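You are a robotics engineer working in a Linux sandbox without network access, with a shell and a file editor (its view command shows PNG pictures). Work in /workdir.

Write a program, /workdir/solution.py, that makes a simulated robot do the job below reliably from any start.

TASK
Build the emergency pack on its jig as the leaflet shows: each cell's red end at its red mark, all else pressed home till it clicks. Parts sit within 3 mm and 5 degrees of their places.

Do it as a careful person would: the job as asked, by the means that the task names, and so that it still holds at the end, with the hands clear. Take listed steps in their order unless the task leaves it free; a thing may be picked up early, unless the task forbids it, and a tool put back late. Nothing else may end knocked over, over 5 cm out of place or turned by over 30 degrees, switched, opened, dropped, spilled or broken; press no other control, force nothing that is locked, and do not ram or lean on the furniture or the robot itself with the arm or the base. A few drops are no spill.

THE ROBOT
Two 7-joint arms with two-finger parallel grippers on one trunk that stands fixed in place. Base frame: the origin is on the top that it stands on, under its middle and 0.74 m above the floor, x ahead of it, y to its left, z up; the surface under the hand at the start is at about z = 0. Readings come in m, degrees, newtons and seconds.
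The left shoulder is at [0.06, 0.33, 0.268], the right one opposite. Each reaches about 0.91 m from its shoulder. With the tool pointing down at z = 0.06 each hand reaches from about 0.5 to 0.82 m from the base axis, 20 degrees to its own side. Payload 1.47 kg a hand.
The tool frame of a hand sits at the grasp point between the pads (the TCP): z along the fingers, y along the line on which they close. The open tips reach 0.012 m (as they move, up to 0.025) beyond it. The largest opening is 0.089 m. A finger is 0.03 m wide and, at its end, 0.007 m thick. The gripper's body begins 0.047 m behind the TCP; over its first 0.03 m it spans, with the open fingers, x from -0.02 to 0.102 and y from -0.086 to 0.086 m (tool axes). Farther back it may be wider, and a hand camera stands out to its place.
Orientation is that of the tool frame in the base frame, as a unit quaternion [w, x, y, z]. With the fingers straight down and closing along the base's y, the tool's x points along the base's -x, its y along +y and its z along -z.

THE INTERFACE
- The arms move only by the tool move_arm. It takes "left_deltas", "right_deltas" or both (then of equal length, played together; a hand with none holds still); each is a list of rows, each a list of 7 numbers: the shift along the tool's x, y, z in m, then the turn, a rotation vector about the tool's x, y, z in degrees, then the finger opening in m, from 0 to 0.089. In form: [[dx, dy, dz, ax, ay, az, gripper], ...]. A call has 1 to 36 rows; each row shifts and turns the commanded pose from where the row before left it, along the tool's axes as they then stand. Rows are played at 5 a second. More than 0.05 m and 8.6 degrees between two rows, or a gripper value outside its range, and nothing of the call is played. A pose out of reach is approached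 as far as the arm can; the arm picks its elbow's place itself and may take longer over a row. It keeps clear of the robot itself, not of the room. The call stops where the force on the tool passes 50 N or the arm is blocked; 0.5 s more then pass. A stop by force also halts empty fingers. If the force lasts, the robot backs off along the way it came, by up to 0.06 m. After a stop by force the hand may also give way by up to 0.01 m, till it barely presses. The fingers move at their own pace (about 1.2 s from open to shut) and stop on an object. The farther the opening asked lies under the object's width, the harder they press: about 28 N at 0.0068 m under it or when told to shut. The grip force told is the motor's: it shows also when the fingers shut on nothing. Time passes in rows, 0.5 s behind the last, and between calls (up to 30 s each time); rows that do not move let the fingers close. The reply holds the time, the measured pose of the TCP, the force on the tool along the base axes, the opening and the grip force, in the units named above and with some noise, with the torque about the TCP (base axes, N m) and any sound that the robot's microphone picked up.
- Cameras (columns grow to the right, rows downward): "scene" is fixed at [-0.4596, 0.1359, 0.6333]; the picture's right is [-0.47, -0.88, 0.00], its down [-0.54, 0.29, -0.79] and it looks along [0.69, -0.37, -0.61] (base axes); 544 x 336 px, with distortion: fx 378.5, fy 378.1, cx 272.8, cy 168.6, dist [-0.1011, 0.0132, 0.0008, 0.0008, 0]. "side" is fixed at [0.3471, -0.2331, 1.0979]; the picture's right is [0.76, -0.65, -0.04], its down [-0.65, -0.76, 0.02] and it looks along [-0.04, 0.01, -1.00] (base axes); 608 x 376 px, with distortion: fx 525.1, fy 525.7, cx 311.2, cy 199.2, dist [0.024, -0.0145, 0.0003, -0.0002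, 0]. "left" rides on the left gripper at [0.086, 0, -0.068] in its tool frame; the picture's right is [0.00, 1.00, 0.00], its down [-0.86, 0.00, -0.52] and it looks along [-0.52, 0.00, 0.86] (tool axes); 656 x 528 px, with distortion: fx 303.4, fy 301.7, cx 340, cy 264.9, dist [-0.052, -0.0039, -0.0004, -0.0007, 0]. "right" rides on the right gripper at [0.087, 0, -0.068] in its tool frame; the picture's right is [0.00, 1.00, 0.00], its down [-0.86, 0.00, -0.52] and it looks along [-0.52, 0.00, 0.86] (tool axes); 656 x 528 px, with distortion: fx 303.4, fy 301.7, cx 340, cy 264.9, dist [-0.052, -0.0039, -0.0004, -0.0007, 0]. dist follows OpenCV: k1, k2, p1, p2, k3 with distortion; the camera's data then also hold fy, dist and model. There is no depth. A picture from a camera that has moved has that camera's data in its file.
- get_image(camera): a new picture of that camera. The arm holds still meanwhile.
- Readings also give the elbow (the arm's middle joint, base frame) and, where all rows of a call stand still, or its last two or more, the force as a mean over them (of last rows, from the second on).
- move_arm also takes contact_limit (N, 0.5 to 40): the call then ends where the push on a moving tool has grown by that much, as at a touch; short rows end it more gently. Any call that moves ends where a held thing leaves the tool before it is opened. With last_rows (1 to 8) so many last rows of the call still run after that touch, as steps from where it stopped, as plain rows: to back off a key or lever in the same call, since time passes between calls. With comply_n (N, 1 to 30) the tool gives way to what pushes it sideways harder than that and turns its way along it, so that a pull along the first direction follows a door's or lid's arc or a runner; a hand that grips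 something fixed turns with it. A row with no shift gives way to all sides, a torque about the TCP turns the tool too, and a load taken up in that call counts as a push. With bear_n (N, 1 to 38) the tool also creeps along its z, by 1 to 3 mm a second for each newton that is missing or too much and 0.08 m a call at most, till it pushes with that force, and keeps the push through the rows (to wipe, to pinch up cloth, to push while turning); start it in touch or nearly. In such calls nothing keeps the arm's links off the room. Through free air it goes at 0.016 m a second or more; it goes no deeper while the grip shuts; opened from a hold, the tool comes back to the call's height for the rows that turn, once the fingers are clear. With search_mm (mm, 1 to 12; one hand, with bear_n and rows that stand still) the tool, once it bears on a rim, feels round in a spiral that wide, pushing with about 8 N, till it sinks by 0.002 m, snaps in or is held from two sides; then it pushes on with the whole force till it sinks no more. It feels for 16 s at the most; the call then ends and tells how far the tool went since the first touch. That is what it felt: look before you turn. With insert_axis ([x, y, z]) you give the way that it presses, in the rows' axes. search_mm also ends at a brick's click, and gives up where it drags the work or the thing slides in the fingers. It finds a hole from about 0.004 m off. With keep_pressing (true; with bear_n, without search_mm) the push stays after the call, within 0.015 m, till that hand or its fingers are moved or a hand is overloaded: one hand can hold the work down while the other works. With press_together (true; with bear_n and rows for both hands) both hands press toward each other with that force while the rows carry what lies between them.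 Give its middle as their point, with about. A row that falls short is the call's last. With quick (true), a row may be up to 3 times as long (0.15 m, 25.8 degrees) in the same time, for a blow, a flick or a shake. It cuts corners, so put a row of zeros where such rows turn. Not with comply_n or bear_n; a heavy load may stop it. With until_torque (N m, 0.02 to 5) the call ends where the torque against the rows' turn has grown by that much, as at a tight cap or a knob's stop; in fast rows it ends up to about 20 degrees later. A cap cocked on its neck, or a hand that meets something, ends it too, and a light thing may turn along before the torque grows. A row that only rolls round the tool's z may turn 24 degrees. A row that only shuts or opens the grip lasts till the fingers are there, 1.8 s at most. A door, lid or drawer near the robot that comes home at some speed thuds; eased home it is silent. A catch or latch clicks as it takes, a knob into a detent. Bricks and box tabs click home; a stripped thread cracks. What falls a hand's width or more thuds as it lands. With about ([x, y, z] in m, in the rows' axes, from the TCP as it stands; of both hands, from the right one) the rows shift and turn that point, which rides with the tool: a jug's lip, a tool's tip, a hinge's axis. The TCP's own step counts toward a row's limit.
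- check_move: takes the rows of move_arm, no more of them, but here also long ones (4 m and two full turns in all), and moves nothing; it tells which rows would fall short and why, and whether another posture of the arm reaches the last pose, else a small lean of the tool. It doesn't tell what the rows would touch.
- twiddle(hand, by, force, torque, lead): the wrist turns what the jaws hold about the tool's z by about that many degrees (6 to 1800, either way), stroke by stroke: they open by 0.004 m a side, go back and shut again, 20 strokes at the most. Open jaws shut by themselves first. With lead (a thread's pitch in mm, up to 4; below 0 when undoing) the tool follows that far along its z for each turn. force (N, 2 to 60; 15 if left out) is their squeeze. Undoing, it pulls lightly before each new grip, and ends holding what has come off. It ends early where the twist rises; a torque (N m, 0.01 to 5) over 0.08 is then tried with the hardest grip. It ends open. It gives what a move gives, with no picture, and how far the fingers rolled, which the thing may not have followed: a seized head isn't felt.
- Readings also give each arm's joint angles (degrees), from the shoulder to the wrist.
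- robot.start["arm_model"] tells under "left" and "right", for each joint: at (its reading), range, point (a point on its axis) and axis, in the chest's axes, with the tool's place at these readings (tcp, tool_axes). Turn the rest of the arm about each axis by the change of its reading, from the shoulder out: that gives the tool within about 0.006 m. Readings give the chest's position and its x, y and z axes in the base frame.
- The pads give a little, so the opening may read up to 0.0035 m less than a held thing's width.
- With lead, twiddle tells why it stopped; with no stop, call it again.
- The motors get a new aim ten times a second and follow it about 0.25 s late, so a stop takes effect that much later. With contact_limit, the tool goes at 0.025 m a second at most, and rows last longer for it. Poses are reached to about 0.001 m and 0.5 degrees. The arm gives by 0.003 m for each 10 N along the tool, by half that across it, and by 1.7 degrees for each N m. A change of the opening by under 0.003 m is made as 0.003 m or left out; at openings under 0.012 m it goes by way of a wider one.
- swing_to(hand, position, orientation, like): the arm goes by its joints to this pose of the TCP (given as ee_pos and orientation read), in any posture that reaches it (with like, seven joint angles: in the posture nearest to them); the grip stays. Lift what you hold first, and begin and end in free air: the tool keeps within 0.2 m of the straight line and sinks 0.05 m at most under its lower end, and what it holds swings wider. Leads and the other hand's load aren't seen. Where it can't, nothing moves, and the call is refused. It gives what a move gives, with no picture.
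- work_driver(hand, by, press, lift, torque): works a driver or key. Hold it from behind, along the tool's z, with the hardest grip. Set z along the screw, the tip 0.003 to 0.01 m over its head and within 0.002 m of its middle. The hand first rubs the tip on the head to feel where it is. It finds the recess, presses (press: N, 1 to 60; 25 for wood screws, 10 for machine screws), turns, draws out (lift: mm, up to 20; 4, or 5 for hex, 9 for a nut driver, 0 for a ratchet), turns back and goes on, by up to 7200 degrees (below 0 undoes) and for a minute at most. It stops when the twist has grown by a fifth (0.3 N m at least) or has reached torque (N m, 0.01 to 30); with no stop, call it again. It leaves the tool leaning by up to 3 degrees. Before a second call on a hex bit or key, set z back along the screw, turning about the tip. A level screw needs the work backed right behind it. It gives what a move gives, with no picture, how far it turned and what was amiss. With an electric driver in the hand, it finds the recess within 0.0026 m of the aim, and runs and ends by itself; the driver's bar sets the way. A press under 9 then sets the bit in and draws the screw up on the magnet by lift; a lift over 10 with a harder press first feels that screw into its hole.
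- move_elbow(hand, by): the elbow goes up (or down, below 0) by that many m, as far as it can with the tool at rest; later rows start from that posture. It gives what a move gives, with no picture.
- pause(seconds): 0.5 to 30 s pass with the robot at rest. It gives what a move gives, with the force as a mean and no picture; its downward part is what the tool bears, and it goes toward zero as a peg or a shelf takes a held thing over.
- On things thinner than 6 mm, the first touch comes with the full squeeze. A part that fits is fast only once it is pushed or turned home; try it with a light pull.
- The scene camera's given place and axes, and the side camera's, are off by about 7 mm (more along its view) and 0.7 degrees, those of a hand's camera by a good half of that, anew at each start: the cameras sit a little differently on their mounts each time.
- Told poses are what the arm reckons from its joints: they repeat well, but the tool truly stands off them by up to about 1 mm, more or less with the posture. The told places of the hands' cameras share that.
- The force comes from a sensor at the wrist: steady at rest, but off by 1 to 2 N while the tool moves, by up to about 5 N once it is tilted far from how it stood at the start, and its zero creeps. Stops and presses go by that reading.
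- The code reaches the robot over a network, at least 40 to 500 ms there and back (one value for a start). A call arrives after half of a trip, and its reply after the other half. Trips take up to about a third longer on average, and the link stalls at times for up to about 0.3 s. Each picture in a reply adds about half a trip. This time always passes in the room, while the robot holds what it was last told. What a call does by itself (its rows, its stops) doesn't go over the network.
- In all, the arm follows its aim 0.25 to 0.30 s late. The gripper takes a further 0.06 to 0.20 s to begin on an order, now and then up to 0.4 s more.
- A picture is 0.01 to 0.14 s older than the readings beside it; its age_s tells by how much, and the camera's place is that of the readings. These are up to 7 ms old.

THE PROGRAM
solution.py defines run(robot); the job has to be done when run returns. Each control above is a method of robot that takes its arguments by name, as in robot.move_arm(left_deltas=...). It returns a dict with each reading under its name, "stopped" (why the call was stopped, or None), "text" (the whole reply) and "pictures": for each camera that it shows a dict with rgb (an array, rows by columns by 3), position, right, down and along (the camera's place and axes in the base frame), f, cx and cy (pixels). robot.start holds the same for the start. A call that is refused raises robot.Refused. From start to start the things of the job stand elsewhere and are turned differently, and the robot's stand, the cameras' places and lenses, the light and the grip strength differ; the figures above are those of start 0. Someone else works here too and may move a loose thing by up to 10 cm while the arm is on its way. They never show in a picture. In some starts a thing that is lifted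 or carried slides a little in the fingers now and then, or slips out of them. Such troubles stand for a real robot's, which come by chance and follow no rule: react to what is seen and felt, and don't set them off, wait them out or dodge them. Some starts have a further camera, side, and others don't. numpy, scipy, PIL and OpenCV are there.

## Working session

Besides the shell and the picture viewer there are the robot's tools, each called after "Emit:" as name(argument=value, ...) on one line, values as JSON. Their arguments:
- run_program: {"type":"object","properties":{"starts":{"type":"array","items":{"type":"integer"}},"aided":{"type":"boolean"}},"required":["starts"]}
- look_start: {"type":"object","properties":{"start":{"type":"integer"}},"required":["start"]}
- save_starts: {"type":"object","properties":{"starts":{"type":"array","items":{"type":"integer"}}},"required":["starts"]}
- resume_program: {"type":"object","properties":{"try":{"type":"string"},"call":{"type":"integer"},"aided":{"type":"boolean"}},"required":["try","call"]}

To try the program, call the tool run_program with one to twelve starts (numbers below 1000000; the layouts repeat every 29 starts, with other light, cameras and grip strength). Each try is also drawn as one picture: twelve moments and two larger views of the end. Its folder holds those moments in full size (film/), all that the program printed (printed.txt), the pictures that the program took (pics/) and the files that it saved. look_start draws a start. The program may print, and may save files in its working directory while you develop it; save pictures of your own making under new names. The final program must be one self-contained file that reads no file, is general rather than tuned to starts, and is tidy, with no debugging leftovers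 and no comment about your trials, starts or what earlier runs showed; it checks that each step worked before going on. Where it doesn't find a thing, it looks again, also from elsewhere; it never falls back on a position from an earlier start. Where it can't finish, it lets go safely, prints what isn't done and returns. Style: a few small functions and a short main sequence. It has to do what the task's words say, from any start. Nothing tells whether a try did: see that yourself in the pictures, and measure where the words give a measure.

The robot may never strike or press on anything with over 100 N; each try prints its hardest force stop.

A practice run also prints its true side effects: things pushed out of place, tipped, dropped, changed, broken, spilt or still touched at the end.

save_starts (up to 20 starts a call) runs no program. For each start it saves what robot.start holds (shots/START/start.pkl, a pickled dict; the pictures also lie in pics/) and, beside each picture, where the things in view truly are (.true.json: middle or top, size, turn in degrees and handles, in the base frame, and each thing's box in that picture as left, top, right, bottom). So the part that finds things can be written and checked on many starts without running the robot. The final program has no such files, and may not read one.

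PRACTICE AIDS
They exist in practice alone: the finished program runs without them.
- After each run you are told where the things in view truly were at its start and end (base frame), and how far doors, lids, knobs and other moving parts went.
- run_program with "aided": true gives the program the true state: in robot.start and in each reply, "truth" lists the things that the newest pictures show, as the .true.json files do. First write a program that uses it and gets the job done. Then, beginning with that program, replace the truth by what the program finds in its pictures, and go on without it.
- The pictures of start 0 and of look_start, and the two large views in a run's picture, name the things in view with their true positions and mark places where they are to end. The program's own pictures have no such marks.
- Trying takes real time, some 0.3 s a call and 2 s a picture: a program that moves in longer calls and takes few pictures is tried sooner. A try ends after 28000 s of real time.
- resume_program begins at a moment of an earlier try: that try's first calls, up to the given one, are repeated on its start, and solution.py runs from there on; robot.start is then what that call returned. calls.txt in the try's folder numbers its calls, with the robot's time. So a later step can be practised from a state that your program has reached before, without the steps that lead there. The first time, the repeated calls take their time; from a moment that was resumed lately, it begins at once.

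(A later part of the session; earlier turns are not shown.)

```bash
cd /workdir; ls; wc -l src/* dev/*.py; cat src/a_geom.py src/b1_shape.py
```

```text
dev
lay.py
pics
r
runs
shots
solution.py
src
start0
view
    80 src/a_geom.py
   103 src/b1_shape.py
   199 src/b2_see.py
   124 src/b3_parts.py
   138 src/b4_find.py
   139 src/c_kin.py
   199 src/d_arm.py
   282 src/e_bench.py
   117 src/f_plan.py
   214 src/g_work.py
    71 dev/base.py
    20 dev/build.py
    23 dev/cam.py
    61 dev/dims.py
     7 dev/ed.py
    13 dev/explore.py
    35 dev/explore2.py
   142 dev/hooks.py
    37 dev/kin.py
    70 dev/lib.py
    45 dev/m1.py
    21 dev/m2.py
    37 dev/m3.py
    19 dev/mont.py
     9 dev/nolog.py
    42 dev/plantest.py
    35 dev/refit.py
     1 dev/truth25.py
    30 dev/x1.py
  2313 total
"""Builds the emergency pack on its jig, in the order of the leaflet.

Every part is found and measured with the hand cameras against a model of its shape. A part that lies
on its side or out of good reach is first stood up or moved to a free spot. It is then taken from
above, lined up with its seat in one picture, pressed till it clicks and looked at once more.
Poses are 4 x 4 matrices in the base frame, in metres; the shapes of the parts are in millimetres.
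"""
import collections
import contextlib
import functools
import itertools

import cv2
import numpy as np
from scipy.spatial import ConvexHull
from scipy.spatial.transform import Rotation

MM = 1e-3


class Trouble(Exception):
    """A step did not work out."""


# ---------------------------------------------------------------- poses

def shift(x=0., y=0., z=0.):
    T = np.eye(4)
    T[:3, 3] = x, y, z
    return T


def turn(x=0., y=0., z=0.):
    """The rotation by a rotation vector in degrees."""
    T = np.eye(4)
    T[:3, :3] = cv2.Rodrigues(np.radians([x, y, z]))[0]
    return T


def inverse(T):
    return np.linalg.inv(T)


def moved(T, points):
    return np.asarray(points) @ T[:3, :3].T + T[:3, 3]


def rotation_vector(T):
    return Rotation.from_matrix(T[:3, :3]).as_rotvec(degrees=True)


def gap(A, B):
    """How far two poses are apart: metres and degrees."""
    D = inverse(A) @ B
    return np.linalg.norm(D[:3, 3]), np.linalg.norm(rotation_vector(D))


def heading(v):
    return np.degrees(np.arctan2(v[1], v[0]))


def down(yaw=0., pitch=0.):
    """The tool pointing down, its camera facing along yaw; pitch swings the fingers that way."""
    return turn(z=yaw) @ turn(y=180 - pitch)


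def raised(T, height):
    return shift(z=height) @ T


def spun(T, point, x=0., y=0., yaw=0.):
    """A pose turned about the upright through a point, and shifted along the bench."""
    return shift(point[0] + x, point[1] + y) @ turn(z=yaw) @ shift(-point[0], -point[1]) @ T


def nudge(x):
    """A small change of pose: millimetres and degrees."""
    return shift(*np.multiply(x[:3], MM)) @ turn(*x[3:6])


# ---------------------------------------------------------------- shapes

COLOURS = {'bench': (66, 97, 130), 'white': (205, 207, 203), 'grey': (118, 124, 126), 'black': (42, 43, 44),
           'red': (180, 58, 55), 'orange': (204, 118, 50), 'yellow': (200, 178, 62), 'green': (54, 139, 75),
           'lime': (105, 181, 88), 'olive': (55, 97, 64), 'blue': (40, 80, 170), 'wall': (78, 108, 106),
           'metal': (125, 135, 145), 'hidden': (1, 1, 1)}
CODE = {name: code for code, name in enumerate(COLOURS)}


def box(colour, x, y, z, bevel=0.):
    """A box between these limits, its edges bevelled."""
    corners = np.array(list(itertools.product(x, y, z)), float)
    inward = -bevel * np.sign(corners - corners.mean(0))
    return colour, np.concatenate([corners + inward * (1 - axis) for axis in np.eye(3)])


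def drum(colour, x, y, *profile):
    """A round piece about an upright axis, from its (radius, height) pairs."""
    angles = np.arange(24) * np.pi / 12
    return colour, np.array([(x + r * np.cos(a), y + r * np.sin(a), z) for r, z in profile for a in angles])


def patch(colour, x, y, z):
    return box(colour, x, y, (z, z + .05))


def spot(colour, x, y, radius, z):
    return drum(colour, x, y, (radius, z), (radius, z + .05))


def about(middle, size):
    return middle - size / 2, middle + size / 2


def crosses(eye, rays, low, high):
    """Which rays pass through the box between two corners."""
    with np.errstate(divide='ignore', invalid='ignore'):
        a, b = (low - eye) / rays, (high - eye) / rays
    return np.maximum(np.minimum(a, b).max(-1), 0) < np.maximum(a, b).min(-1)


class Shape:
    """A thing made of coloured convex pieces."""

    def __init__(self, *pieces):
        self.hulls = [ConvexHull(vertices * MM) for _, vertices in pieces]
        self.planes = [np.unique(hull.equations.round(7), axis=0) for hull in self.hulls]
        self.colours = np.array([CODE[colour] for colour, _ in pieces])
        self.corners = np.concatenate([hull.points for hull in self.hulls])
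        self.low, self.high = self.corners.min(0), self.corners.max(0)
        self.middle, self.size = (self.low + self.high) / 2, self.high - self.low

    def hit(self, pose, rays):
        """The depth and the piece that rays from the origin meet first; the shape is at pose."""
        eye, rays = inverse(pose)[:3, 3], rays @ pose[:3, :3]
        depth, piece = np.full(len(rays), np.inf), np.full(len(rays), -1)
        near = np.flatnonzero(crosses(eye, rays, self.low, self.high))
        with np.errstate(divide='ignore', invalid='ignore'):
            for index, planes in enumerate(self.planes if len(near) else []):
                slope = planes[:, :3] @ rays[near].T
                t = -(planes[:, :3] @ eye + planes[:, 3])[:, None] / slope
                enter, leave = np.where(slope < 0, t, 0).max(0), np.where(slope >= 0, t, np.inf).min(0)
                first = (enter < leave) & (enter > 0) & (enter < depth[near])
                depth[near[first]], piece[near[first]] = enter[first], index
        return depth, piece

    def edges(self):
        """Samples along all edges: their piece, place and direction, and the two faces that meet there."""
        samples = []
        for owner, hull in enumerate(self.hulls):
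            for a, (corners, neighbours) in enumerate(zip(hull.simplices, hull.neighbors)):
                for k, b in enumerate(neighbours):
                    if a < b and hull.equations[a, :3] @ hull.equations[b, :3] < .9999:
                        p, q = hull.points[np.delete(corners, k)]
                        length = np.linalg.norm(q - p)
                        count = int(min(length / MM + .6, 14 + length / MM / 4))
                        samples += [(owner, *(p + (q - p) * (n + .5) / count), *(q - p) / length,
                                     *hull.equations[[a, b]].ravel()) for n in range(count)]
        samples = np.array(samples)
        return samples[:, 0].astype(int), samples[:, 1:4], samples[:, 4:7], samples[:, 7:].reshape(-1, 2, 4)

    def skin(self):
        """Samples of the surface: their place, their outward direction times their area, and their colour."""
        scatter = self.middle + self.size * np.random.default_rng(0).uniform(-.48, .48, (1500, 3))
        samples = []
        for way in np.r_[np.eye(3), -np.eye(3)]:
            eye = self.middle + 20 * way
            depth, piece = self.hit(shift(*-eye), scatter - eye)
            for colour in np.unique(self.colours[piece[piece >= 0]]):
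                found = np.flatnonzero((piece >= 0) & (self.colours[piece] == colour))
                area = len(found) / len(found[:20]) / abs(way @ self.size)
                samples += [(*(eye + depth[i] * (scatter[i] - eye)), *way * area, colour) for i in found[:20]]
        samples = np.array(samples)
        return samples[:, :3], samples[:, 3:6], samples[:, 6].astype(int)

    def frame(self, margin=0., count=5):
        """Points along the edges of the box around the shape."""
        grid = np.array(list(itertools.product(np.linspace(-1, 1, count), repeat=3)))
        return self.middle + grid[(abs(grid) == 1).sum(1) > 1] * (self.size / 2 + margin)
```

```bash
cd /workdir; cat src/b2_see.py src/b3_parts.py
```

```text
# ---------------------------------------------------------------- pictures

PALETTE = np.array(list(COLOURS.values()), np.float32)
FAMILY = np.array([CODE[{'white': 'grey', 'lime': 'green', 'olive': 'green'}.get(name, name)] for name in COLOURS])


def chroma(rgb):
    return (rgb + .3) / (rgb.sum(-1, keepdims=True) + .9)


def balance(rgb):
    """A picture smoothed a little, with the blue of the bench brought to its known shade."""
    hue, saturation, value = cv2.split(cv2.cvtColor(rgb, cv2.COLOR_RGB2HSV))
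    mat = rgb[(hue > 97) & (hue < 116) & (saturation > 80) & (value > 35)]
    gain = PALETTE[CODE['bench']] / np.median(mat, 0) if len(mat) > 2000 else 1
    return cv2.GaussianBlur((rgb * gain).astype(np.float32), (0, 0), .6)


def classify(rgb):
    """The code of the nearest known colour for each pixel."""
    codes = np.uint8([CODE[name] for name in COLOURS if name not in ('white', 'black', 'blue', 'metal', 'hidden')])
    shares, known, light = chroma(rgb), chroma(PALETTE[codes]), rgb.mean(2)
    classes = codes[(shares @ known.T - (known ** 2).sum(1) / 2).argmax(2)]
    classes[(classes == CODE['bench']) & (shares[..., 2] - shares[..., 1] > .16)] = CODE['blue']
    dull = (classes == CODE['grey']) | (classes == CODE['wall'])
    classes[(light < 18) | dull & (light < 78)] = CODE['black']
    return classes


class Picture:
    """A picture with its camera. scene lists the known things in view; those in riders move with the camera."""

    def __init__(self, data, correction=np.eye(4)):
        self.rgb, self.told, self.scene, self.riders = balance(data['rgb']), shift(*data['position']), [], {}
        self.told[:3, :3] = Rotation.from_matrix(np.transpose([data['right'], data['down'], data['along']])).as_matrix()
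        self.camera = self.told @ correction
        self.focal = np.array([data['f'], data.get('fy', data['f'])])
        self.centre = np.array([data['cx'], data['cy']])
        self.lens = np.array(data.get('dist', [0] * 5), float)
        self.classes = classify(self.rgb)

    @property
    def eye(self):
        return self.camera[:3, 3]

    def pixels(self, local):
        """Where points given in the camera's frame show."""
        x, y = np.moveaxis(local[..., :2] / np.maximum(local[..., 2:], 1e-3), -1, 0)
        k1, k2, p1, p2, k3 = self.lens
        r2 = np.minimum(x * x + y * y, 3)
        k = 1 + r2 * (k1 + r2 * (k2 + r2 * k3))
        bent = [x * k + 2 * p1 * x * y + p2 * (r2 + 2 * x * x), y * k + p1 * (r2 + 2 * y * y) + 2 * p2 * x * y]
        return np.stack(bent, -1) * self.focal + self.centre

    def project(self, points):
        return self.pixels(moved(inverse(self.camera), points))

    def rays(self, pixels):
        """The directions of pixels in the camera's frame."""
        flat = (np.reshape(pixels, (-1, 1, 2)) - self.centre) / self.focal
        flat = cv2.undistortPointsIter(flat, np.eye(3), self.lens, None, None, (cv2.TERM_CRITERIA_COUNT, 12, 0))
        return np.c_[flat[:, 0], np.ones(len(flat))]

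    def ground(self, pixels, height):
        """The points at this height that show at the pixels."""
        rays = self.rays(pixels) @ self.camera[:3, :3].T
        return self.eye + rays * ((height - self.eye[2]) / np.minimum(rays[:, 2:], -1e-3))

    def inside(self, pixels, border=4):
        return ((pixels > border) & (pixels < np.subtract(self.rgb.shape[1::-1], border + 1))).all(-1)

    def colour_at(self, pixels):
        inside = self.inside(pixels, 0)
        x, y = np.moveaxis(np.where(inside[..., None], pixels + .5, 0).astype(int), -1, 0)
        return np.where(inside, self.classes[y, x], CODE['hidden'])

    def hide(self, covered):
        """Marks as hidden the pixels for whose rays (base frame) the function holds."""
        height, width = self.classes.shape
        grid = np.stack(np.meshgrid(np.arange(1.5, width, 4), np.arange(1.5, height, 4)), -1)
        rays = self.rays(grid) @ self.camera[:3, :3].T
        mask = covered(rays / np.linalg.norm(rays, axis=1)[:, None]).reshape(grid.shape[:2]).astype(np.uint8)
        self.classes[cv2.resize(mask, (width, height), interpolation=cv2.INTER_NEAREST) > 0] = CODE['hidden']

    def blobs(self, family):
        """The patches of a family of colours: their middles, and their areas as if they were on the bench."""
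        mask = cv2.morphologyEx((FAMILY[self.classes] == family).astype(np.uint8), cv2.MORPH_OPEN, np.ones((2, 2)))
        _, _, stats, middles = cv2.connectedComponentsWithStats(mask)
        for area, middle in zip(stats[1:, 4], middles[1:] - .5):
            if area > 12:
                sight = moved(inverse(self.camera), self.ground(middle, .01)[0])
                if np.linalg.norm(sight) < 1.6:
                    yield middle, area * sight[2] ** 3 / np.linalg.norm(sight) / self.focal.prod()

    def cast(self, pixels, thing, local):
        """For each pixel the depth, the colour and the piece of the thing (or -1) that the models show there."""
        rays = self.rays(pixels)
        depth, piece = thing.kind.shape.hit(local, rays)
        colour = np.where(piece < 0, CODE['bench'], thing.kind.shape.colours[piece])
        for other, pose in ({other: inverse(self.camera) @ other.pose for other in self.scene} | self.riders).items():
            if other is not thing:
                d, p = other.kind.shape.hit(pose, rays)
                nearer = d < depth - MM * (piece >= 0)
                depth[nearer], colour[nearer], piece[nearer] = d[nearer], other.kind.shape.colours[p[nearer]], -1
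        return depth, colour, piece


def sample(image, pixels):
    pixels = pixels.astype(np.float32)
    return cv2.remap(image, pixels[..., 0], pixels[..., 1], cv2.INTER_LINEAR, borderMode=cv2.BORDER_REPLICATE)


def outline(picture, thing, local):
    """The points of a thing that show as borders between colours, their normals and the colours on both sides."""
    owner, points, along, faces = thing.kind.shape.edges
    sides, placed = faces @ inverse(local)[:, 3], moved(local, points)
    index = np.flatnonzero(sides[:, 0] * sides[:, 1] < 0)
    index = index[picture.inside(picture.pixels(placed[index])) & (placed[index, 2] > .02)]
    if not len(index):
        return np.zeros((0, 3)), np.zeros((0, 2)), np.zeros((2, 0, 3))
    pixels = picture.pixels(placed[index])
    tangent = picture.pixels(placed[index] + along[index] @ local[:3, :3].T * MM) - pixels
    normal = tangent[:, ::-1] * (1, -1) / (np.linalg.norm(tangent, axis=1)[:, None] + 1e-9)
    found = picture.cast(np.r_[pixels - 1.5 * normal, pixels + 1.5 * normal], thing, local)
    depth, colour, piece = (np.reshape(v, (2, -1)) for v in found)
    own = piece == owner[index]
    keep = (own[0] != own[1]) & (colour[0] != colour[1]) & (colour != CODE['hidden']).all(0)
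    keep &= np.where(own[0], depth[1], depth[0]) > placed[index, 2] - 2 * MM
    return points[index[keep]], normal[keep], PALETTE[colour[:, keep]]


def find_edges(picture, pixels, normals, colours, reach):
    """How far along its normal each expected border lies in the picture, and how clear it is."""
    if not len(pixels):
        return np.zeros(0), np.zeros(0)
    steps = np.arange(-reach - 2, reach + 2.1, .5)
    lines = pixels[:, None] + steps[:, None] * normals[:, None]
    across = normals[:, None, ::-1] * (1, -1)
    profile = sum(sample(picture.rgb, lines + side * across) for side in (-1, 0, 1)) / 3
    slope = np.linalg.norm(profile[:, 2:] - profile[:, :-2], axis=2)[:, 2:-2]
    hue, light = (chroma(colours[1]) - chroma(colours[0]))[:, None], (colours[1] - colours[0]).mean(1)[:, None]
    size = np.linalg.norm(hue, axis=2)
    by_hue = ((chroma(profile[:, 6:]) - chroma(profile[:, :-6])) * hue).sum(2) / (.4 * size ** 2 + 1e-9)
    by_light = (abs(light) < 100) | ((profile[:, 6:] - profile[:, :-6]).sum(2) * light > 0)
    fitting = np.clip(np.where(size > .04, by_hue, by_light), 0, 1)[:, 1:-1]
    middle, each = slope[:, 1:-1], np.arange(len(pixels))
    score = ((middle >= slope[:, :-2]) & (middle > slope[:, 2:])) * fitting ** 2 * np.sqrt(middle)
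    best = np.argmax(score * (1 - .3 * (steps[4:-4] / reach) ** 2), 1)
    before, top, after = (slope[each, best + k] for k in range(3))
    offset = steps[4 + best] + .25 * np.clip((before - after) / np.minimum(before - 2 * top + after, -1e-6), -1, 1)
    return offset, np.clip(score[each, best] - 1.5, 0, 2) / 2


def adjust(views, place, sigma, reaches):
    """Fits parameters to the edges in pictures.

    views lists (picture, thing); place(x) gives the pose of each thing in its camera's frame; sigma says how far
    each parameter may be from 0. Returns the parameters and the share of the edges that agree with them.
    """
    x, free, support = np.zeros(len(sigma)), np.flatnonzero(sigma), 0.
    for reach in reaches:
        seen, clear = [], []
        for (picture, thing), local in zip(views, place(x)):
            points, normals, colours = outline(picture, thing, local)
            pixels = picture.pixels(moved(local, points))
            offset, weight = find_edges(picture, pixels, normals, colours, reach)
            seen.append((picture, points, normals, (pixels * normals).sum(1) + offset))
            clear.append(weight)
        clear = np.concatenate(clear)
        if len(clear) < 10:
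            return x, 0.

        def misfit(x):
            return np.concatenate([(picture.pixels(moved(local, points)) * normals).sum(1) - found
                                   for (picture, points, normals, found), local in zip(seen, place(x))])

        error = misfit(x)
        J = np.stack([(misfit(x + .01 * np.eye(len(x))[k]) - error) / .01 for k in free], 1)
        dx, prior = np.zeros(len(free)), 1 / np.array(sigma, float)[free] ** 2
        for width in np.geomspace(reach, max(.5, reach / 5), 6):
            weight = clear / (1 + ((error + J @ dx) / width) ** 2) ** 2
            dx = -np.linalg.solve((J.T * weight) @ J + np.diag(prior), (J.T * weight) @ error + prior * x[free])
        x[free] += dx
        support = np.mean((clear > .1) / (1 + (error + J @ dx) ** 4))
    return x, support


def settle(thing, pictures, reaches=(5, 3, 2), sigma=(3, 3, 0, 0, 0, 8)):
    """The pose of a thing on the bench that fits the pictures best, and how well it does."""
    around = shift(*thing.middle)

    def pose(x):
        return around @ nudge(x) @ inverse(around) @ thing.pose

    x, support = adjust([(picture, thing) for picture in pictures],
                        lambda x: [inverse(picture.camera) @ pose(x) for picture in pictures], sigma, reaches)
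    return pose(x), support


# ---------------------------------------------------------------- the parts and their places

def resting(shape, *turns):
    """The poses in which a shape lies on the bench after these turns, its middle over the origin."""
    poses = [shift(*-moved(T, shape.middle)) @ T for T in turns]
    return [raised(T, -moved(T, shape.corners)[:, 2].min()) for T in poses]


class Kind:
    """A kind of thing. It is recognised by its mark colour, and looks the same after its twin turns.

    It is held over the point hold (x, y, lowest fingertip height), across width, with the camera facing along
    facing. It first meets its seat entry millimetres above it; a push fit clicks, the others drop in.
    socket is the size of the hole in its bottom.
    """

    def __init__(self, name, mark, pieces, hold=(0, 0, 0), facing=0, width=0, entry=0, clicks=False, twins=(0,),
                 socket=None):
        self.name, self.mark, self.shape, self.socket = name, CODE[mark], Shape(*pieces), socket
        self.hold, self.facing, self.width, self.entry = np.multiply(hold, MM), facing, width * MM, entry * MM
        self.clicks, self.twins = clicks, [turn(z=angle) for angle in twins]
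        self.small = self.shape.size.max() < .025
        falls = [turn(x=90), turn(y=90), turn(x=180)] if self.small else []
        self.rests = resting(self.shape, turn(), *falls)


def brick(name, colour, size, socket, hold, facing, *marks):
    body = box(colour, about(0, size[0]), about(0, size[1]), (0, size[2]), .7)
    return Kind(name, colour, [body, *marks], hold, facing, size[0 if facing else 1], 6.4, True, (0, 180), socket)


def knob(name, colour, stem):
    pieces = [drum(colour, 0, 0, (7.9, 3), (7.9, 11.7), (5.8, 13.8)), drum(colour, 0, 0, (stem, 0), (stem, 3))]
    return Kind(name, colour, pieces, (0, 0, 4.5), 0, 16, 6, True, range(0, 360, 30))


def hood(colour, half, closed):
    """The walls of the lid and of the cover, closed at one end."""
    return [box(colour, (-half, half), (-28.9, 28.9), (27.5, 29.9)),
            box(colour, (closed * (half - 2.5), closed * half), (-28.9, 28.9), (0, 29.9)),
            *[box(colour, (-half, half), (side * 26.5, side * 28.9), (0, 29.9)) for side in (-1, 1)]]


BAYS = ((34.25, 1), (68.5, -1), (102.75, 1))
JIG = Kind('jig', 'grey', [patch('grey', (-159.5, 159.5), (-49.5, 49.5), 8.7),
                           *[drum('yellow', x, 10, (3, 10), (3, 16.2), (1.2, 19.6)) for x in (-135, 135)]])
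JIG.rests = [np.eye(4)]
LEAFLET = Kind('leaflet', 'grey', [patch('white', (-210, 210), (0, 326), 0)])
LEAN = turn(x=54)
CASE = Kind('case', 'red', [
    box('white', (-128, 128), (-29, 29), (0, 3.7)), box('white', (-142, 142), (1, 19), (0, 3.6)),
    *[box('white', (-125, 125), (23 * side, 26 * side), (1, 10.7)) for side in (-1, 1)],
    *[box('white', (122 * side, 125 * side), (-26, 26), (1, 10.7)) for side in (-1, 1)],
    *[box('white', about(x + side, 2.5), (-16, 16), (1, 16)) for x, _ in BAYS for side in (-13.25, 13.25)],
    *[patch('red', about(x, 16), about(14.8 * side, 10.2), 3.7) for x, side in BAYS]], (5, 0, 5), 0, 52, 9.6)
BOARD = Kind('board', 'yellow', [
    box('olive', (-53, 53), (-22, 22), (0, 1.6)),
    patch('orange', about(-42, 15.3), about(11.2, 20.4), 1.6), box('black', about(-42, 5.6), about(11.2, 11), (1, 7.6)),
    patch('lime', about(-42, 15.3), about(-11.2, 20.4), 1.6), box('black', about(-42, 5.6), about(-11.2, 8), (1, 7.6)),
    patch('blue', about(-5, 18.2), about(10.5, 18.4), 1.6), box('black', about(-5, 9.6), about(10.5, 8.3), (1, 7.6)),
    patch('red', about(-5, 20.2), about(-13, 13.1), 1.6), box('black', about(-5, 11), about(-13, 3.9), (1, 7.6)),
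    *[box('yellow', (20, 38), (2.5 * side, 10 * side), (1.6, 18.5), .8) for side in (-1, 1)],
    box('black', (19.8, 38.2), (-3.45, 3.45), (1.6, 18.8)),
    *[drum('black', 46, y, (3.7, 1.6), (3.7, 10.4)) for y in (-4, -14)]], (25, 0, 8), 0, 20, 6.5)
FUSE = brick('fuse', 'red', (19, 11, 16), (11.5, 4.5), (0, 0, 6), 0, patch('white', (-4.5, 4.5), (-1.6, 1.6), 16))
RELAY = brick('relay', 'blue', (17, 16, 16.7), (10, 9), (0, 6, 6), 90, patch('white', (-5.5, 5.5), (-4, 4), 16.7))
GREEN = brick('green terminal', 'lime', (13, 16, 16), (6, 8.5), (0, 2, 6), 90,
              *[spot('metal', 0, y, 2.2, 16) for y in (-4, 4)])
ORANGE = brick('orange terminal', 'orange', (13, 19, 16), (6, 11.5), (0, 4, 6), 90,
               *[spot('metal', 0, y, 2.2, 16) for y in (-6, 0, 6)])
CORD = brick('cord grip', 'black', (12, 18, 17), (6, 10), (0, 4, 10), 90)
CELL = Kind('cell', 'yellow', [(colour, points[:, [1, 2, 0]] + (0, 0, 11.5)) for colour, points in (
    drum('yellow', 0, 0, (10.2, -21.2), (11.45, -20), (11.45, 11)), spot('metal', 0, 0, 5, 21.2),
    drum('red', 0, 0, (11.45, 11), (11.45, 20), (10.2, 21.2)))], (0, 0, 9), 0, 43, 13)
CELL.twins = [shift(z=.0115) @ turn(y=angle) @ shift(z=-.0115) for angle in (0, -15, 15, -30, 30)]
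CELL.rests = [raised(CELL.rests[0], 3.5 * MM), CELL.rests[0]]
LID = Kind('lid', 'green', [*hood('white', 96, 1), patch('green', (-10, 90), (-23, 23), 29.9),
                            *[spot(colour, x, 0, 10.5, 29.9) for colour, x in (('red', -70), ('green', -35))],
                            *[spot('white', x, 0, 8.3, 29.95) for x in (-70, -35)]], (5, 0, 10), 0, 58, 8, True)
COVER = Kind('cover', 'yellow', [*hood('grey', 30, -1), ('yellow', np.array([
    (x, y, z) for x, y in ((-14.1, -11.9), (14.1, -11.9), (0, 13.8)) for z in (29.9, 29.95)]))], (0, 0, 10), 0, 58, 8, True)
LENS, BUTTON = knob('lens', 'green', 3.5), knob('button', 'red', 4.5)


Step = collections.namedtuple('Step', 'kind parent seat')


def step(kind, parent, x, y, z, yaw=0):
    return Step(kind, parent, shift(x * MM, y * MM, z * MM) @ turn(z=yaw))


# The leaflet's steps: each part, what it goes on, and where. On the jig, x runs from the terminals to the cells.
STEPS = [step(CASE, JIG, 0, 0, 10), step(BOARD, CASE, -42, 0, 6),
         step(FUSE, BOARD, -5, -13, 1.6), step(RELAY, BOARD, -5, 10.5, 1.6),
         step(GREEN, BOARD, -42, -11.2, 1.6, 180), step(ORANGE, BOARD, -42, 11.2, 1.6),
         step(CORD, CASE, -111, -11.75, 4, 180), step(CORD, CASE, -111, 11.75, 4),
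         *[step(CELL, CASE, x, 0, 3.7, 90 - 90 * side) for x, side in BAYS],
         step(LID, CASE, 32, 0, 3.7), step(COVER, CASE, -98, 0, 3.7),
         step(LENS, LID, -35, 0, 26.5), step(BUTTON, LID, -70, 0, 26.5)]
KINDS = sorted({step.kind.name: step.kind for step in STEPS}.values(), key=lambda kind: -kind.shape.size.max())


class Thing:
    """A thing where it was last seen, from how far, and how well it matched."""

    def __init__(self, kind, pose, distance=0., score=1.):
        self.kind, self.pose, self.distance, self.score, self.sure = kind, pose, distance, score, False

    @property
    def middle(self):
        return moved(self.pose, self.kind.shape.middle)

    @property
    def upright(self):
        return self.pose[2, 2] > .8

    @property
    def merit(self):
        return self.score - self.distance + .3 * self.sure + .3 * (not self.kind.small)

    def block(self):
        return block(self.pose @ shift(*self.kind.shape.middle), self.kind.shape.size / 2)
```

```bash
cd /workdir; cat src/b4_find.py src/c_kin.py
```

```text
# ---------------------------------------------------------------- finding things in a picture

LIKENESS = .75 * (FAMILY[:, None] == FAMILY) + .25 * np.eye(len(COLOURS))
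LIKENESS[CODE['white'], CODE['grey']] = 1
LIKENESS[[CODE['grey'], CODE['white'], CODE['black']], [CODE['black'], CODE['black'], CODE['grey']]] = .5
LIKENESS[CODE['metal'], [CODE[name] for name in ('grey', 'bench', 'wall', 'black')]] = 1
LIKENESS[:, CODE['hidden']] = .45


def agreement(picture, kind, poses):
    """How well the colours on and around a thing at each of the poses agree with the picture, from 0 to 1."""
    shape, local = kind.shape, inverse(picture.camera) @ np.reshape(poses, (-1, 4, 4))
    points, areas, colours = shape.skin
    ring = shape.frame(2.5 * MM + .015 * shape.size.max())
    R, t = local[:, :3, :3], local[:, None, :3, 3]
    seen = picture.colour_at(picture.pixels(np.r_[points, ring] @ R.transpose(0, 2, 1) + t))
    eye = -t @ R
    weight = np.maximum(((eye - points) * areas).sum(2), 0)
    groups = colours[:, None] == np.unique(colours)
    shares = weight @ groups + 1e-9
    matches = (weight * LIKENESS[colours, seen[:, :len(points)]]) @ groups / shares
    shares = np.sqrt(shares / shares.sum(1, keepdims=True))
    around = np.full(len(COLOURS), .1)
    around[[CODE[name] for name in ('bench', 'wall', 'hidden', 'black')]] = 1, .7, .6, .5 + .5 * (kind is CELL)
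    around[FAMILY == FAMILY[kind.mark]] = 0
    free = ~crosses(eye, ring - eye, shape.low - MM, shape.high + MM)
    clear = (free * around[seen[:, len(points):]]).sum(1) / (free.sum(1) + 1e-9)
    return np.exp((shares * np.log(matches + .03)).sum(1) / shares.sum(1)) * clear


def planar(x, y, yaw):
    """Poses along the bench, for many places at once."""
    x, y, yaw = np.broadcast_arrays(x, y, np.radians(yaw))
    T = np.tile(np.eye(4), (yaw.size, 1, 1))
    T[:, 0, 3], T[:, 1, 3], T[:, 1, 0], T[:, 0, 0] = x.ravel(), y.ravel(), np.sin(yaw).ravel(), np.cos(yaw).ravel()
    T[:, 0, 1], T[:, 1, 1] = -T[:, 1, 0], T[:, 0, 0]
    return T


def climb(rate, poses, spread, rounds=4):
    """The best pose near the given ones, by scattering ever closer around those that rate highest."""
    random = np.random.default_rng(0)
    for narrowing in .6 ** np.arange(rounds):
        best = np.repeat(poses[np.argsort(-rate(poses))[:4]], 12, 0)
        steps = random.normal(0, narrowing, (3, len(best))) * (np.arange(len(best)) % 12 > 0)
        poses = best @ planar(steps[0] * spread, steps[1] * spread / 2, steps[2] * 6)
    rates = rate(poses)
    return poses[rates.argmax()], rates.max()


def match(picture, kind, rest, pixel):
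    """The thing of this kind that agrees best with the picture, given that a mark of it shows at the pixel."""
    shape, poses = kind.shape, []
    yaws = np.arange(0, 360, 15 if kind.small else 6)
    for hull in itertools.compress(shape.hulls[:1] if kind.small else shape.hulls, shape.colours == kind.mark):
        mark = moved(rest, hull.points.mean(0))
        poses.append(planar(*picture.ground(pixel, mark[2])[0, :2], yaws) @ shift(-mark[0], -mark[1]))
    pose, score = climb(lambda poses: agreement(picture, kind, poses @ rest), np.concatenate(poses),
                        .08 * shape.size.max(), 2 if kind.small else 5)
    return Thing(kind, pose @ rest, np.linalg.norm(pose[:3, 3] - picture.eye), score)


def shows(picture, thing, pixel, margin=3 * MM):
    """Whether the pixel lies on a thing."""
    local, shape = inverse(thing.pose) @ picture.camera, thing.kind.shape
    return crosses(local[:3, 3], picture.rays(pixel)[0] @ local[:3, :3].T, shape.low - margin, shape.high + margin)


def candidates(picture, kind, taken):
    """The things of one kind that the patches of its mark colour may belong to, outside the things taken."""
    marked = max(hull.area for hull in itertools.compress(kind.shape.hulls, kind.shape.colours == kind.mark))
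    for pixel, area in picture.blobs(FAMILY[kind.mark]):
        if .04 * marked < area < marked and not any(shows(picture, thing, pixel) for thing in taken):
            things = [match(picture, kind, rest, pixel) for rest in kind.rests[:3]]
            for thing in things:
                if thing.score > .3 and not kind.small:
                    thing.pose, support = settle(thing, [picture], (16, 8, 4, 2), (8, 8, 0, 0, 0, 8))
                    thing.score = (agreement(picture, kind, thing.pose)[0] + support) / 2
            thing = max(things, key=lambda thing: thing.score + .04 * (thing is things[0]))
            if thing.score > .5:
                yield thing


def detect(picture, kinds, known):
    """The things of these kinds that a picture shows beside the known ones; the large ones are found first."""
    found = list(known)
    for small in (False, True):
        things = [thing for kind in kinds if kind.small == small for thing in candidates(picture, kind, found)]
        for thing in sorted(things, key=lambda thing: -thing.score):
            if not any(overlap(thing, other) for other in found):
                found.append(thing)
    return found[len(known):]


def overlap(a, b):
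    """Whether two things would take up the same room."""
    return any((abs(moved(inverse(p.pose), q.middle) - p.kind.shape.middle) < p.kind.shape.size / 2 + 5 * MM).all()
               for p, q in ((a, b), (b, a)))


def socket_evidence(thing, picture):
    """Up to 1 where a picture shows the socket of a brick as expected, down to -1 where it should and does not."""
    if thing.kind.socket is None:
        return 0.
    sight = moved(inverse(thing.pose), picture.eye)
    facing = np.clip((-sight[2] / np.linalg.norm(sight) - .15) / .2, 0, 1)
    grid = np.array([(x, y, 0) for x in (-1, -.5, 0, .5, 1) for y in (-1, -.5, 0, .5, 1)])
    hole, face = np.multiply((*thing.kind.socket, 0), MM / 2), thing.kind.shape.size / 2
    points = np.stack([grid * hole * .6, grid / np.maximum(abs(grid).max(1), .1)[:, None] * (hole + face) / 2])
    pixels = picture.project(moved(thing.pose, points))
    if (picture.colour_at(pixels) == CODE['hidden']).any():
        return 0.
    inner, rim = sample(picture.rgb, pixels).max(2).astype(float)
    return facing * np.clip((.84 - np.percentile(inner, 75) / (np.percentile(rim, 40) + 1)) / .1, -1, 1)


def identify(kinds, pictures, middle):
    """The ways in which a small thing near a point may lie, the likeliest first, without repeats."""
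    first, guesses = pictures[0], []
    for kind in kinds:
        for rest in kind.rests:
            start = match(first, kind, rest, first.project(middle))
            for yaw in (0, 90, 180, 270):
                thing = Thing(kind, spun(start.pose, start.middle, yaw=yaw))
                if not any(alike(thing, other) for other in guesses):
                    thing.pose, support = settle(thing, pictures, (10, 5, 3, 2))
                    thing.score = support + np.mean([agreement(picture, kind, thing.pose) for picture in pictures])
                    evidence = [socket_evidence(thing, picture) for picture in pictures]
                    thing.score += .3 * max(evidence, key=abs) + .25 * min(0, thing.pose[2, 2])
                    guesses.append(thing)
    guesses.sort(key=lambda thing: -thing.score)
    return [thing for i, thing in enumerate(guesses) if not any(alike(thing, other) for other in guesses[:i])]


def alike(a, b):
    return a.kind is b.kind and any(gap(a.pose @ twin, b.pose)[1] < 20 for twin in a.kind.twins)


# ---------------------------------------------------------------- kinematics and clearance

class Chain:
    """The kinematics of one arm, for many postures at once."""

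    def __init__(self, model, chest):
        self.at, self.limits = np.radians(model['at']), np.radians(model['range'])
        self.points = np.array(model['point']) + chest
        self.axes = np.array(model['axis']) / np.linalg.norm(model['axis'], axis=1)[:, None]
        self.skews = np.array([np.cross(np.eye(3), a) for a in self.axes])
        self.tcp = np.array(model['tcp']) + chest
        self.tool = Rotation.from_matrix(np.transpose(model['tool_axes'])).as_matrix()
        self.foot, self.sense = self.points[0, :2], np.sign(self.axes[0, 2])

    def forward(self, q):
        """Tool poses, joint places and joint axes."""
        angles = np.atleast_2d(q) - self.at
        R, t, places, axes = np.eye(3), np.zeros((len(angles), 3)), [], []
        for a, point, axis, K in zip(angles.T[..., None, None], self.points, self.axes, self.skews):
            places.append(R @ point + t)
            R = R @ (np.eye(3) + np.sin(a) * K + (1 - np.cos(a)) * (K @ K))
            axes.append(R @ axis)
            t = places[-1] - R @ point
        T = np.tile(np.eye(4), (len(angles), 1, 1))
        T[:, :3, :3], T[:, :3, 3] = R @ self.tool, R @ self.tcp + t
        return T, np.stack(places, 1), np.stack(axes, 1)

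    def plain_posture(self, T):
        """A first guess for each pose, with the elbow up."""
        azimuth = np.arctan2(*(T[:, :2, 3] - .25 * T[:, :2, 2] - self.foot).T[::-1])
        roll = (np.arctan2(-T[:, 0, 1], T[:, 1, 1]) - azimuth) % (2 * np.pi) - np.pi
        q = np.tile(np.radians([0, 10, 0, 120, 0, 50, 0]), (len(T), 1))
        q[:, 0], q[:, 6] = self.sense * azimuth, -self.sense * roll
        return q

    def solve(self, T, near=None):
        """Joint angles for the poses T, and which of them are reached."""
        T = np.reshape(T, (-1, 4, 4))
        q = self.plain_posture(T) if near is None else np.zeros((len(T), 7)) + near
        for step in range(40 if near is None else 14):
            now, places, axes = self.forward(q)
            twist = Rotation.from_matrix(T[:, :3, :3] @ now[:, :3, :3].transpose(0, 2, 1)).as_rotvec()
            error = np.c_[T[:, :3, 3] - now[:, :3, 3], .2 * twist]
            J = np.concatenate([np.cross(axes, now[:, None, :3, 3] - places), .2 * axes], 2)
            weight, aim = np.zeros_like(q), np.clip(q, -2.5, 2.5)
            if near is None and step < 32:
                weight[:, 2], aim[:, 2], weight[:, 6] = 1e-5, 0, 1e-4 * (abs(q[:, 6]) > 2.5)
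            H = J @ J.transpose(0, 2, 1) + np.eye(7) * (weight[:, None] + (1e-3 if step < 6 else 3e-5))
            dq = np.linalg.solve(H, J @ error[..., None] + (weight * (aim - q))[..., None])[..., 0]
            dq /= np.maximum(1, abs(dq).max(1) / .3)[:, None]
            q = np.clip(q + dq, self.limits[:, 0] + .05, self.limits[:, 1] - .05)
        return q, np.linalg.norm(error, axis=1) < 3e-4

    def strain(self, q):
        """How awkward postures are: a twisted elbow, and joints near their ends."""
        room = np.minimum(q - self.limits[:, 0], self.limits[:, 1] - q)
        wanted = np.radians([20, 20, 20, 12, 20, 20, 40])
        return (np.maximum(0, 1 - room / wanted) ** 2).sum(1) * 3 + q[:, 2] ** 2 + np.maximum(0, .8 - q[:, 3]) * 2


def tip_reach(opening):
    """How far the fingertips stand beyond the TCP at an opening."""
    return np.sqrt(.05 ** 2 - (opening / 2 - .011) ** 2) - .0253


def hand_balls(opening):
    """The hand as balls (x, y, z, radius) in the tool frame."""
    half, tip = opening / 2 / MM, tip_reach(opening) / MM
    side = [(x, half + y, tip - z, 0) for x in (-15, -7.5, 0, 7.5, 15) for y in (0, 6.5) for z in (0, 9, 18, 28)]
    side += [(x, half + 11.5, tip - z, 0) for x in (-7, 7) for z in (7, 17, 27)]
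    side += [(0, half + 9, tip - 46, 15), (0, half + 24, tip - 60, 14), (0, 41 + .72 * half, -42 - .55 * half, 15),
             (0, 30, -66, 28), (0, 22, -100, 34), (-44, 7, -90, 17), (-44, 7, -107, 17)]
    middle = [(0, 0, -66, 27), (0, 0, -135, 44), (0, 10, -170, 47), (0, 0, -215, 44), (0, 0, -255, 44),
              (95, 0, -81, 20), (72, 0, -99, 10), (52, 0, -112, 10)]
    return np.array(side + [(x, -y, z, r) for x, y, z, r in side] + middle) * MM


@functools.cache
def hand_kind(millimetres):
    """The hand as its camera sees it: the pads exactly, the rest generously."""
    half, tip = millimetres / 2, tip_reach(millimetres * MM) / MM
    pad = [(x * side, half + y, tip - z) for side in (-1, 1) for y in (0, 6.5) for x, z in ((13, 0), (15, 2), (15, 39))]
    links = [(x * side, y, z) for side in (-1, 1) for x, y, z in (
        (9, half + 5, tip - 6), (9, half + 13, tip - 6), (17, half + 1, tip - 36), (17, half + 24, tip - 36),
        (17, half - 8, tip - 55), (22, 0, -50), (22, 62 + .72 * half, -45))]
    pieces = [(colour, np.multiply(points, (1, side, 1))) for colour, points in (('black', pad), ('hidden', links))
              for side in (-1, 1)]
    return Kind('hand', 'black', [box('hidden', (-30, 34), (-70, 70), (-130, -44)), *pieces])


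def arm_balls(places):
    """The arm as balls, from its joint places: (postures, balls, 4)."""
    links = [(0, 2, (.5, .75, 1), .065), (3, 5, (0, .2, .4, .6, .8, 1), .065), (5, 6, (.5,), .05)]
    return np.stack([np.c_[places[:, a] + s * (places[:, b] - places[:, a]), np.full(len(places), r)]
                     for a, b, steps, r in links for s in steps], 1)


def block(T, half, rounding=0.):
    """An obstacle: a box of these half sizes at T, grown by a radius."""
    return inverse(T), np.array(half, float), rounding


TOP = block(shift(z=-1), (5, 5, 1))
CLUTTER = block(shift(z=-.975), (5, 5, 1))  # the layer in which a part may lie unseen


def clearance(balls, blocks):
    """The least distance between the balls of each posture and the obstacles."""
    least = np.full(len(balls), np.inf)
    for into, half, rounding in blocks:
        d = abs(moved(into, balls[..., :3].reshape(-1, 3))).reshape(len(balls), -1, 3) - half
        outside = np.maximum(d, 0)
        distance = np.sqrt((outside * outside).sum(2)) + np.minimum(d.max(2), 0)
        least = np.minimum(least, (distance - balls[..., 3]).min(1) - rounding)
    return least


def blocked(eye, rays, blocks):
    """Which unit rays from a point meet an obstacle."""
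    met = np.zeros(len(rays), bool)
    for into, half, rounding in blocks:
        start = moved(into, eye)
        if half.any():
            met |= crosses(start, rays @ into[:3, :3].T, -half - rounding, half + rounding)
        else:
            met |= -rays @ start > np.sqrt(max(start @ start - rounding ** 2, 0))
    return met


def stand_blocks(feet):
    """The robot's fixed pieces: the camera pole and the feet of the arms."""
    blocks = [block(shift(z=.02), (0, 0, .02), .06), block(shift(-.02, 0, .098), (.08, .02, .004), .012),
              block(shift(-.065, 0, .41) @ turn(y=-12), (0, 0, .32), .022)]
    for x, y in feet:
        blocks += [block(shift(x, y, 0), (0, 0, 0), .066), block(shift(x, y, .11), (0, 0, .11), .05),
                   block(shift(x - .07, y, .04), (.02, .015, .01), .01), block(shift(x, y, .28), (0, 0, .02), .1)]
    return blocks
```

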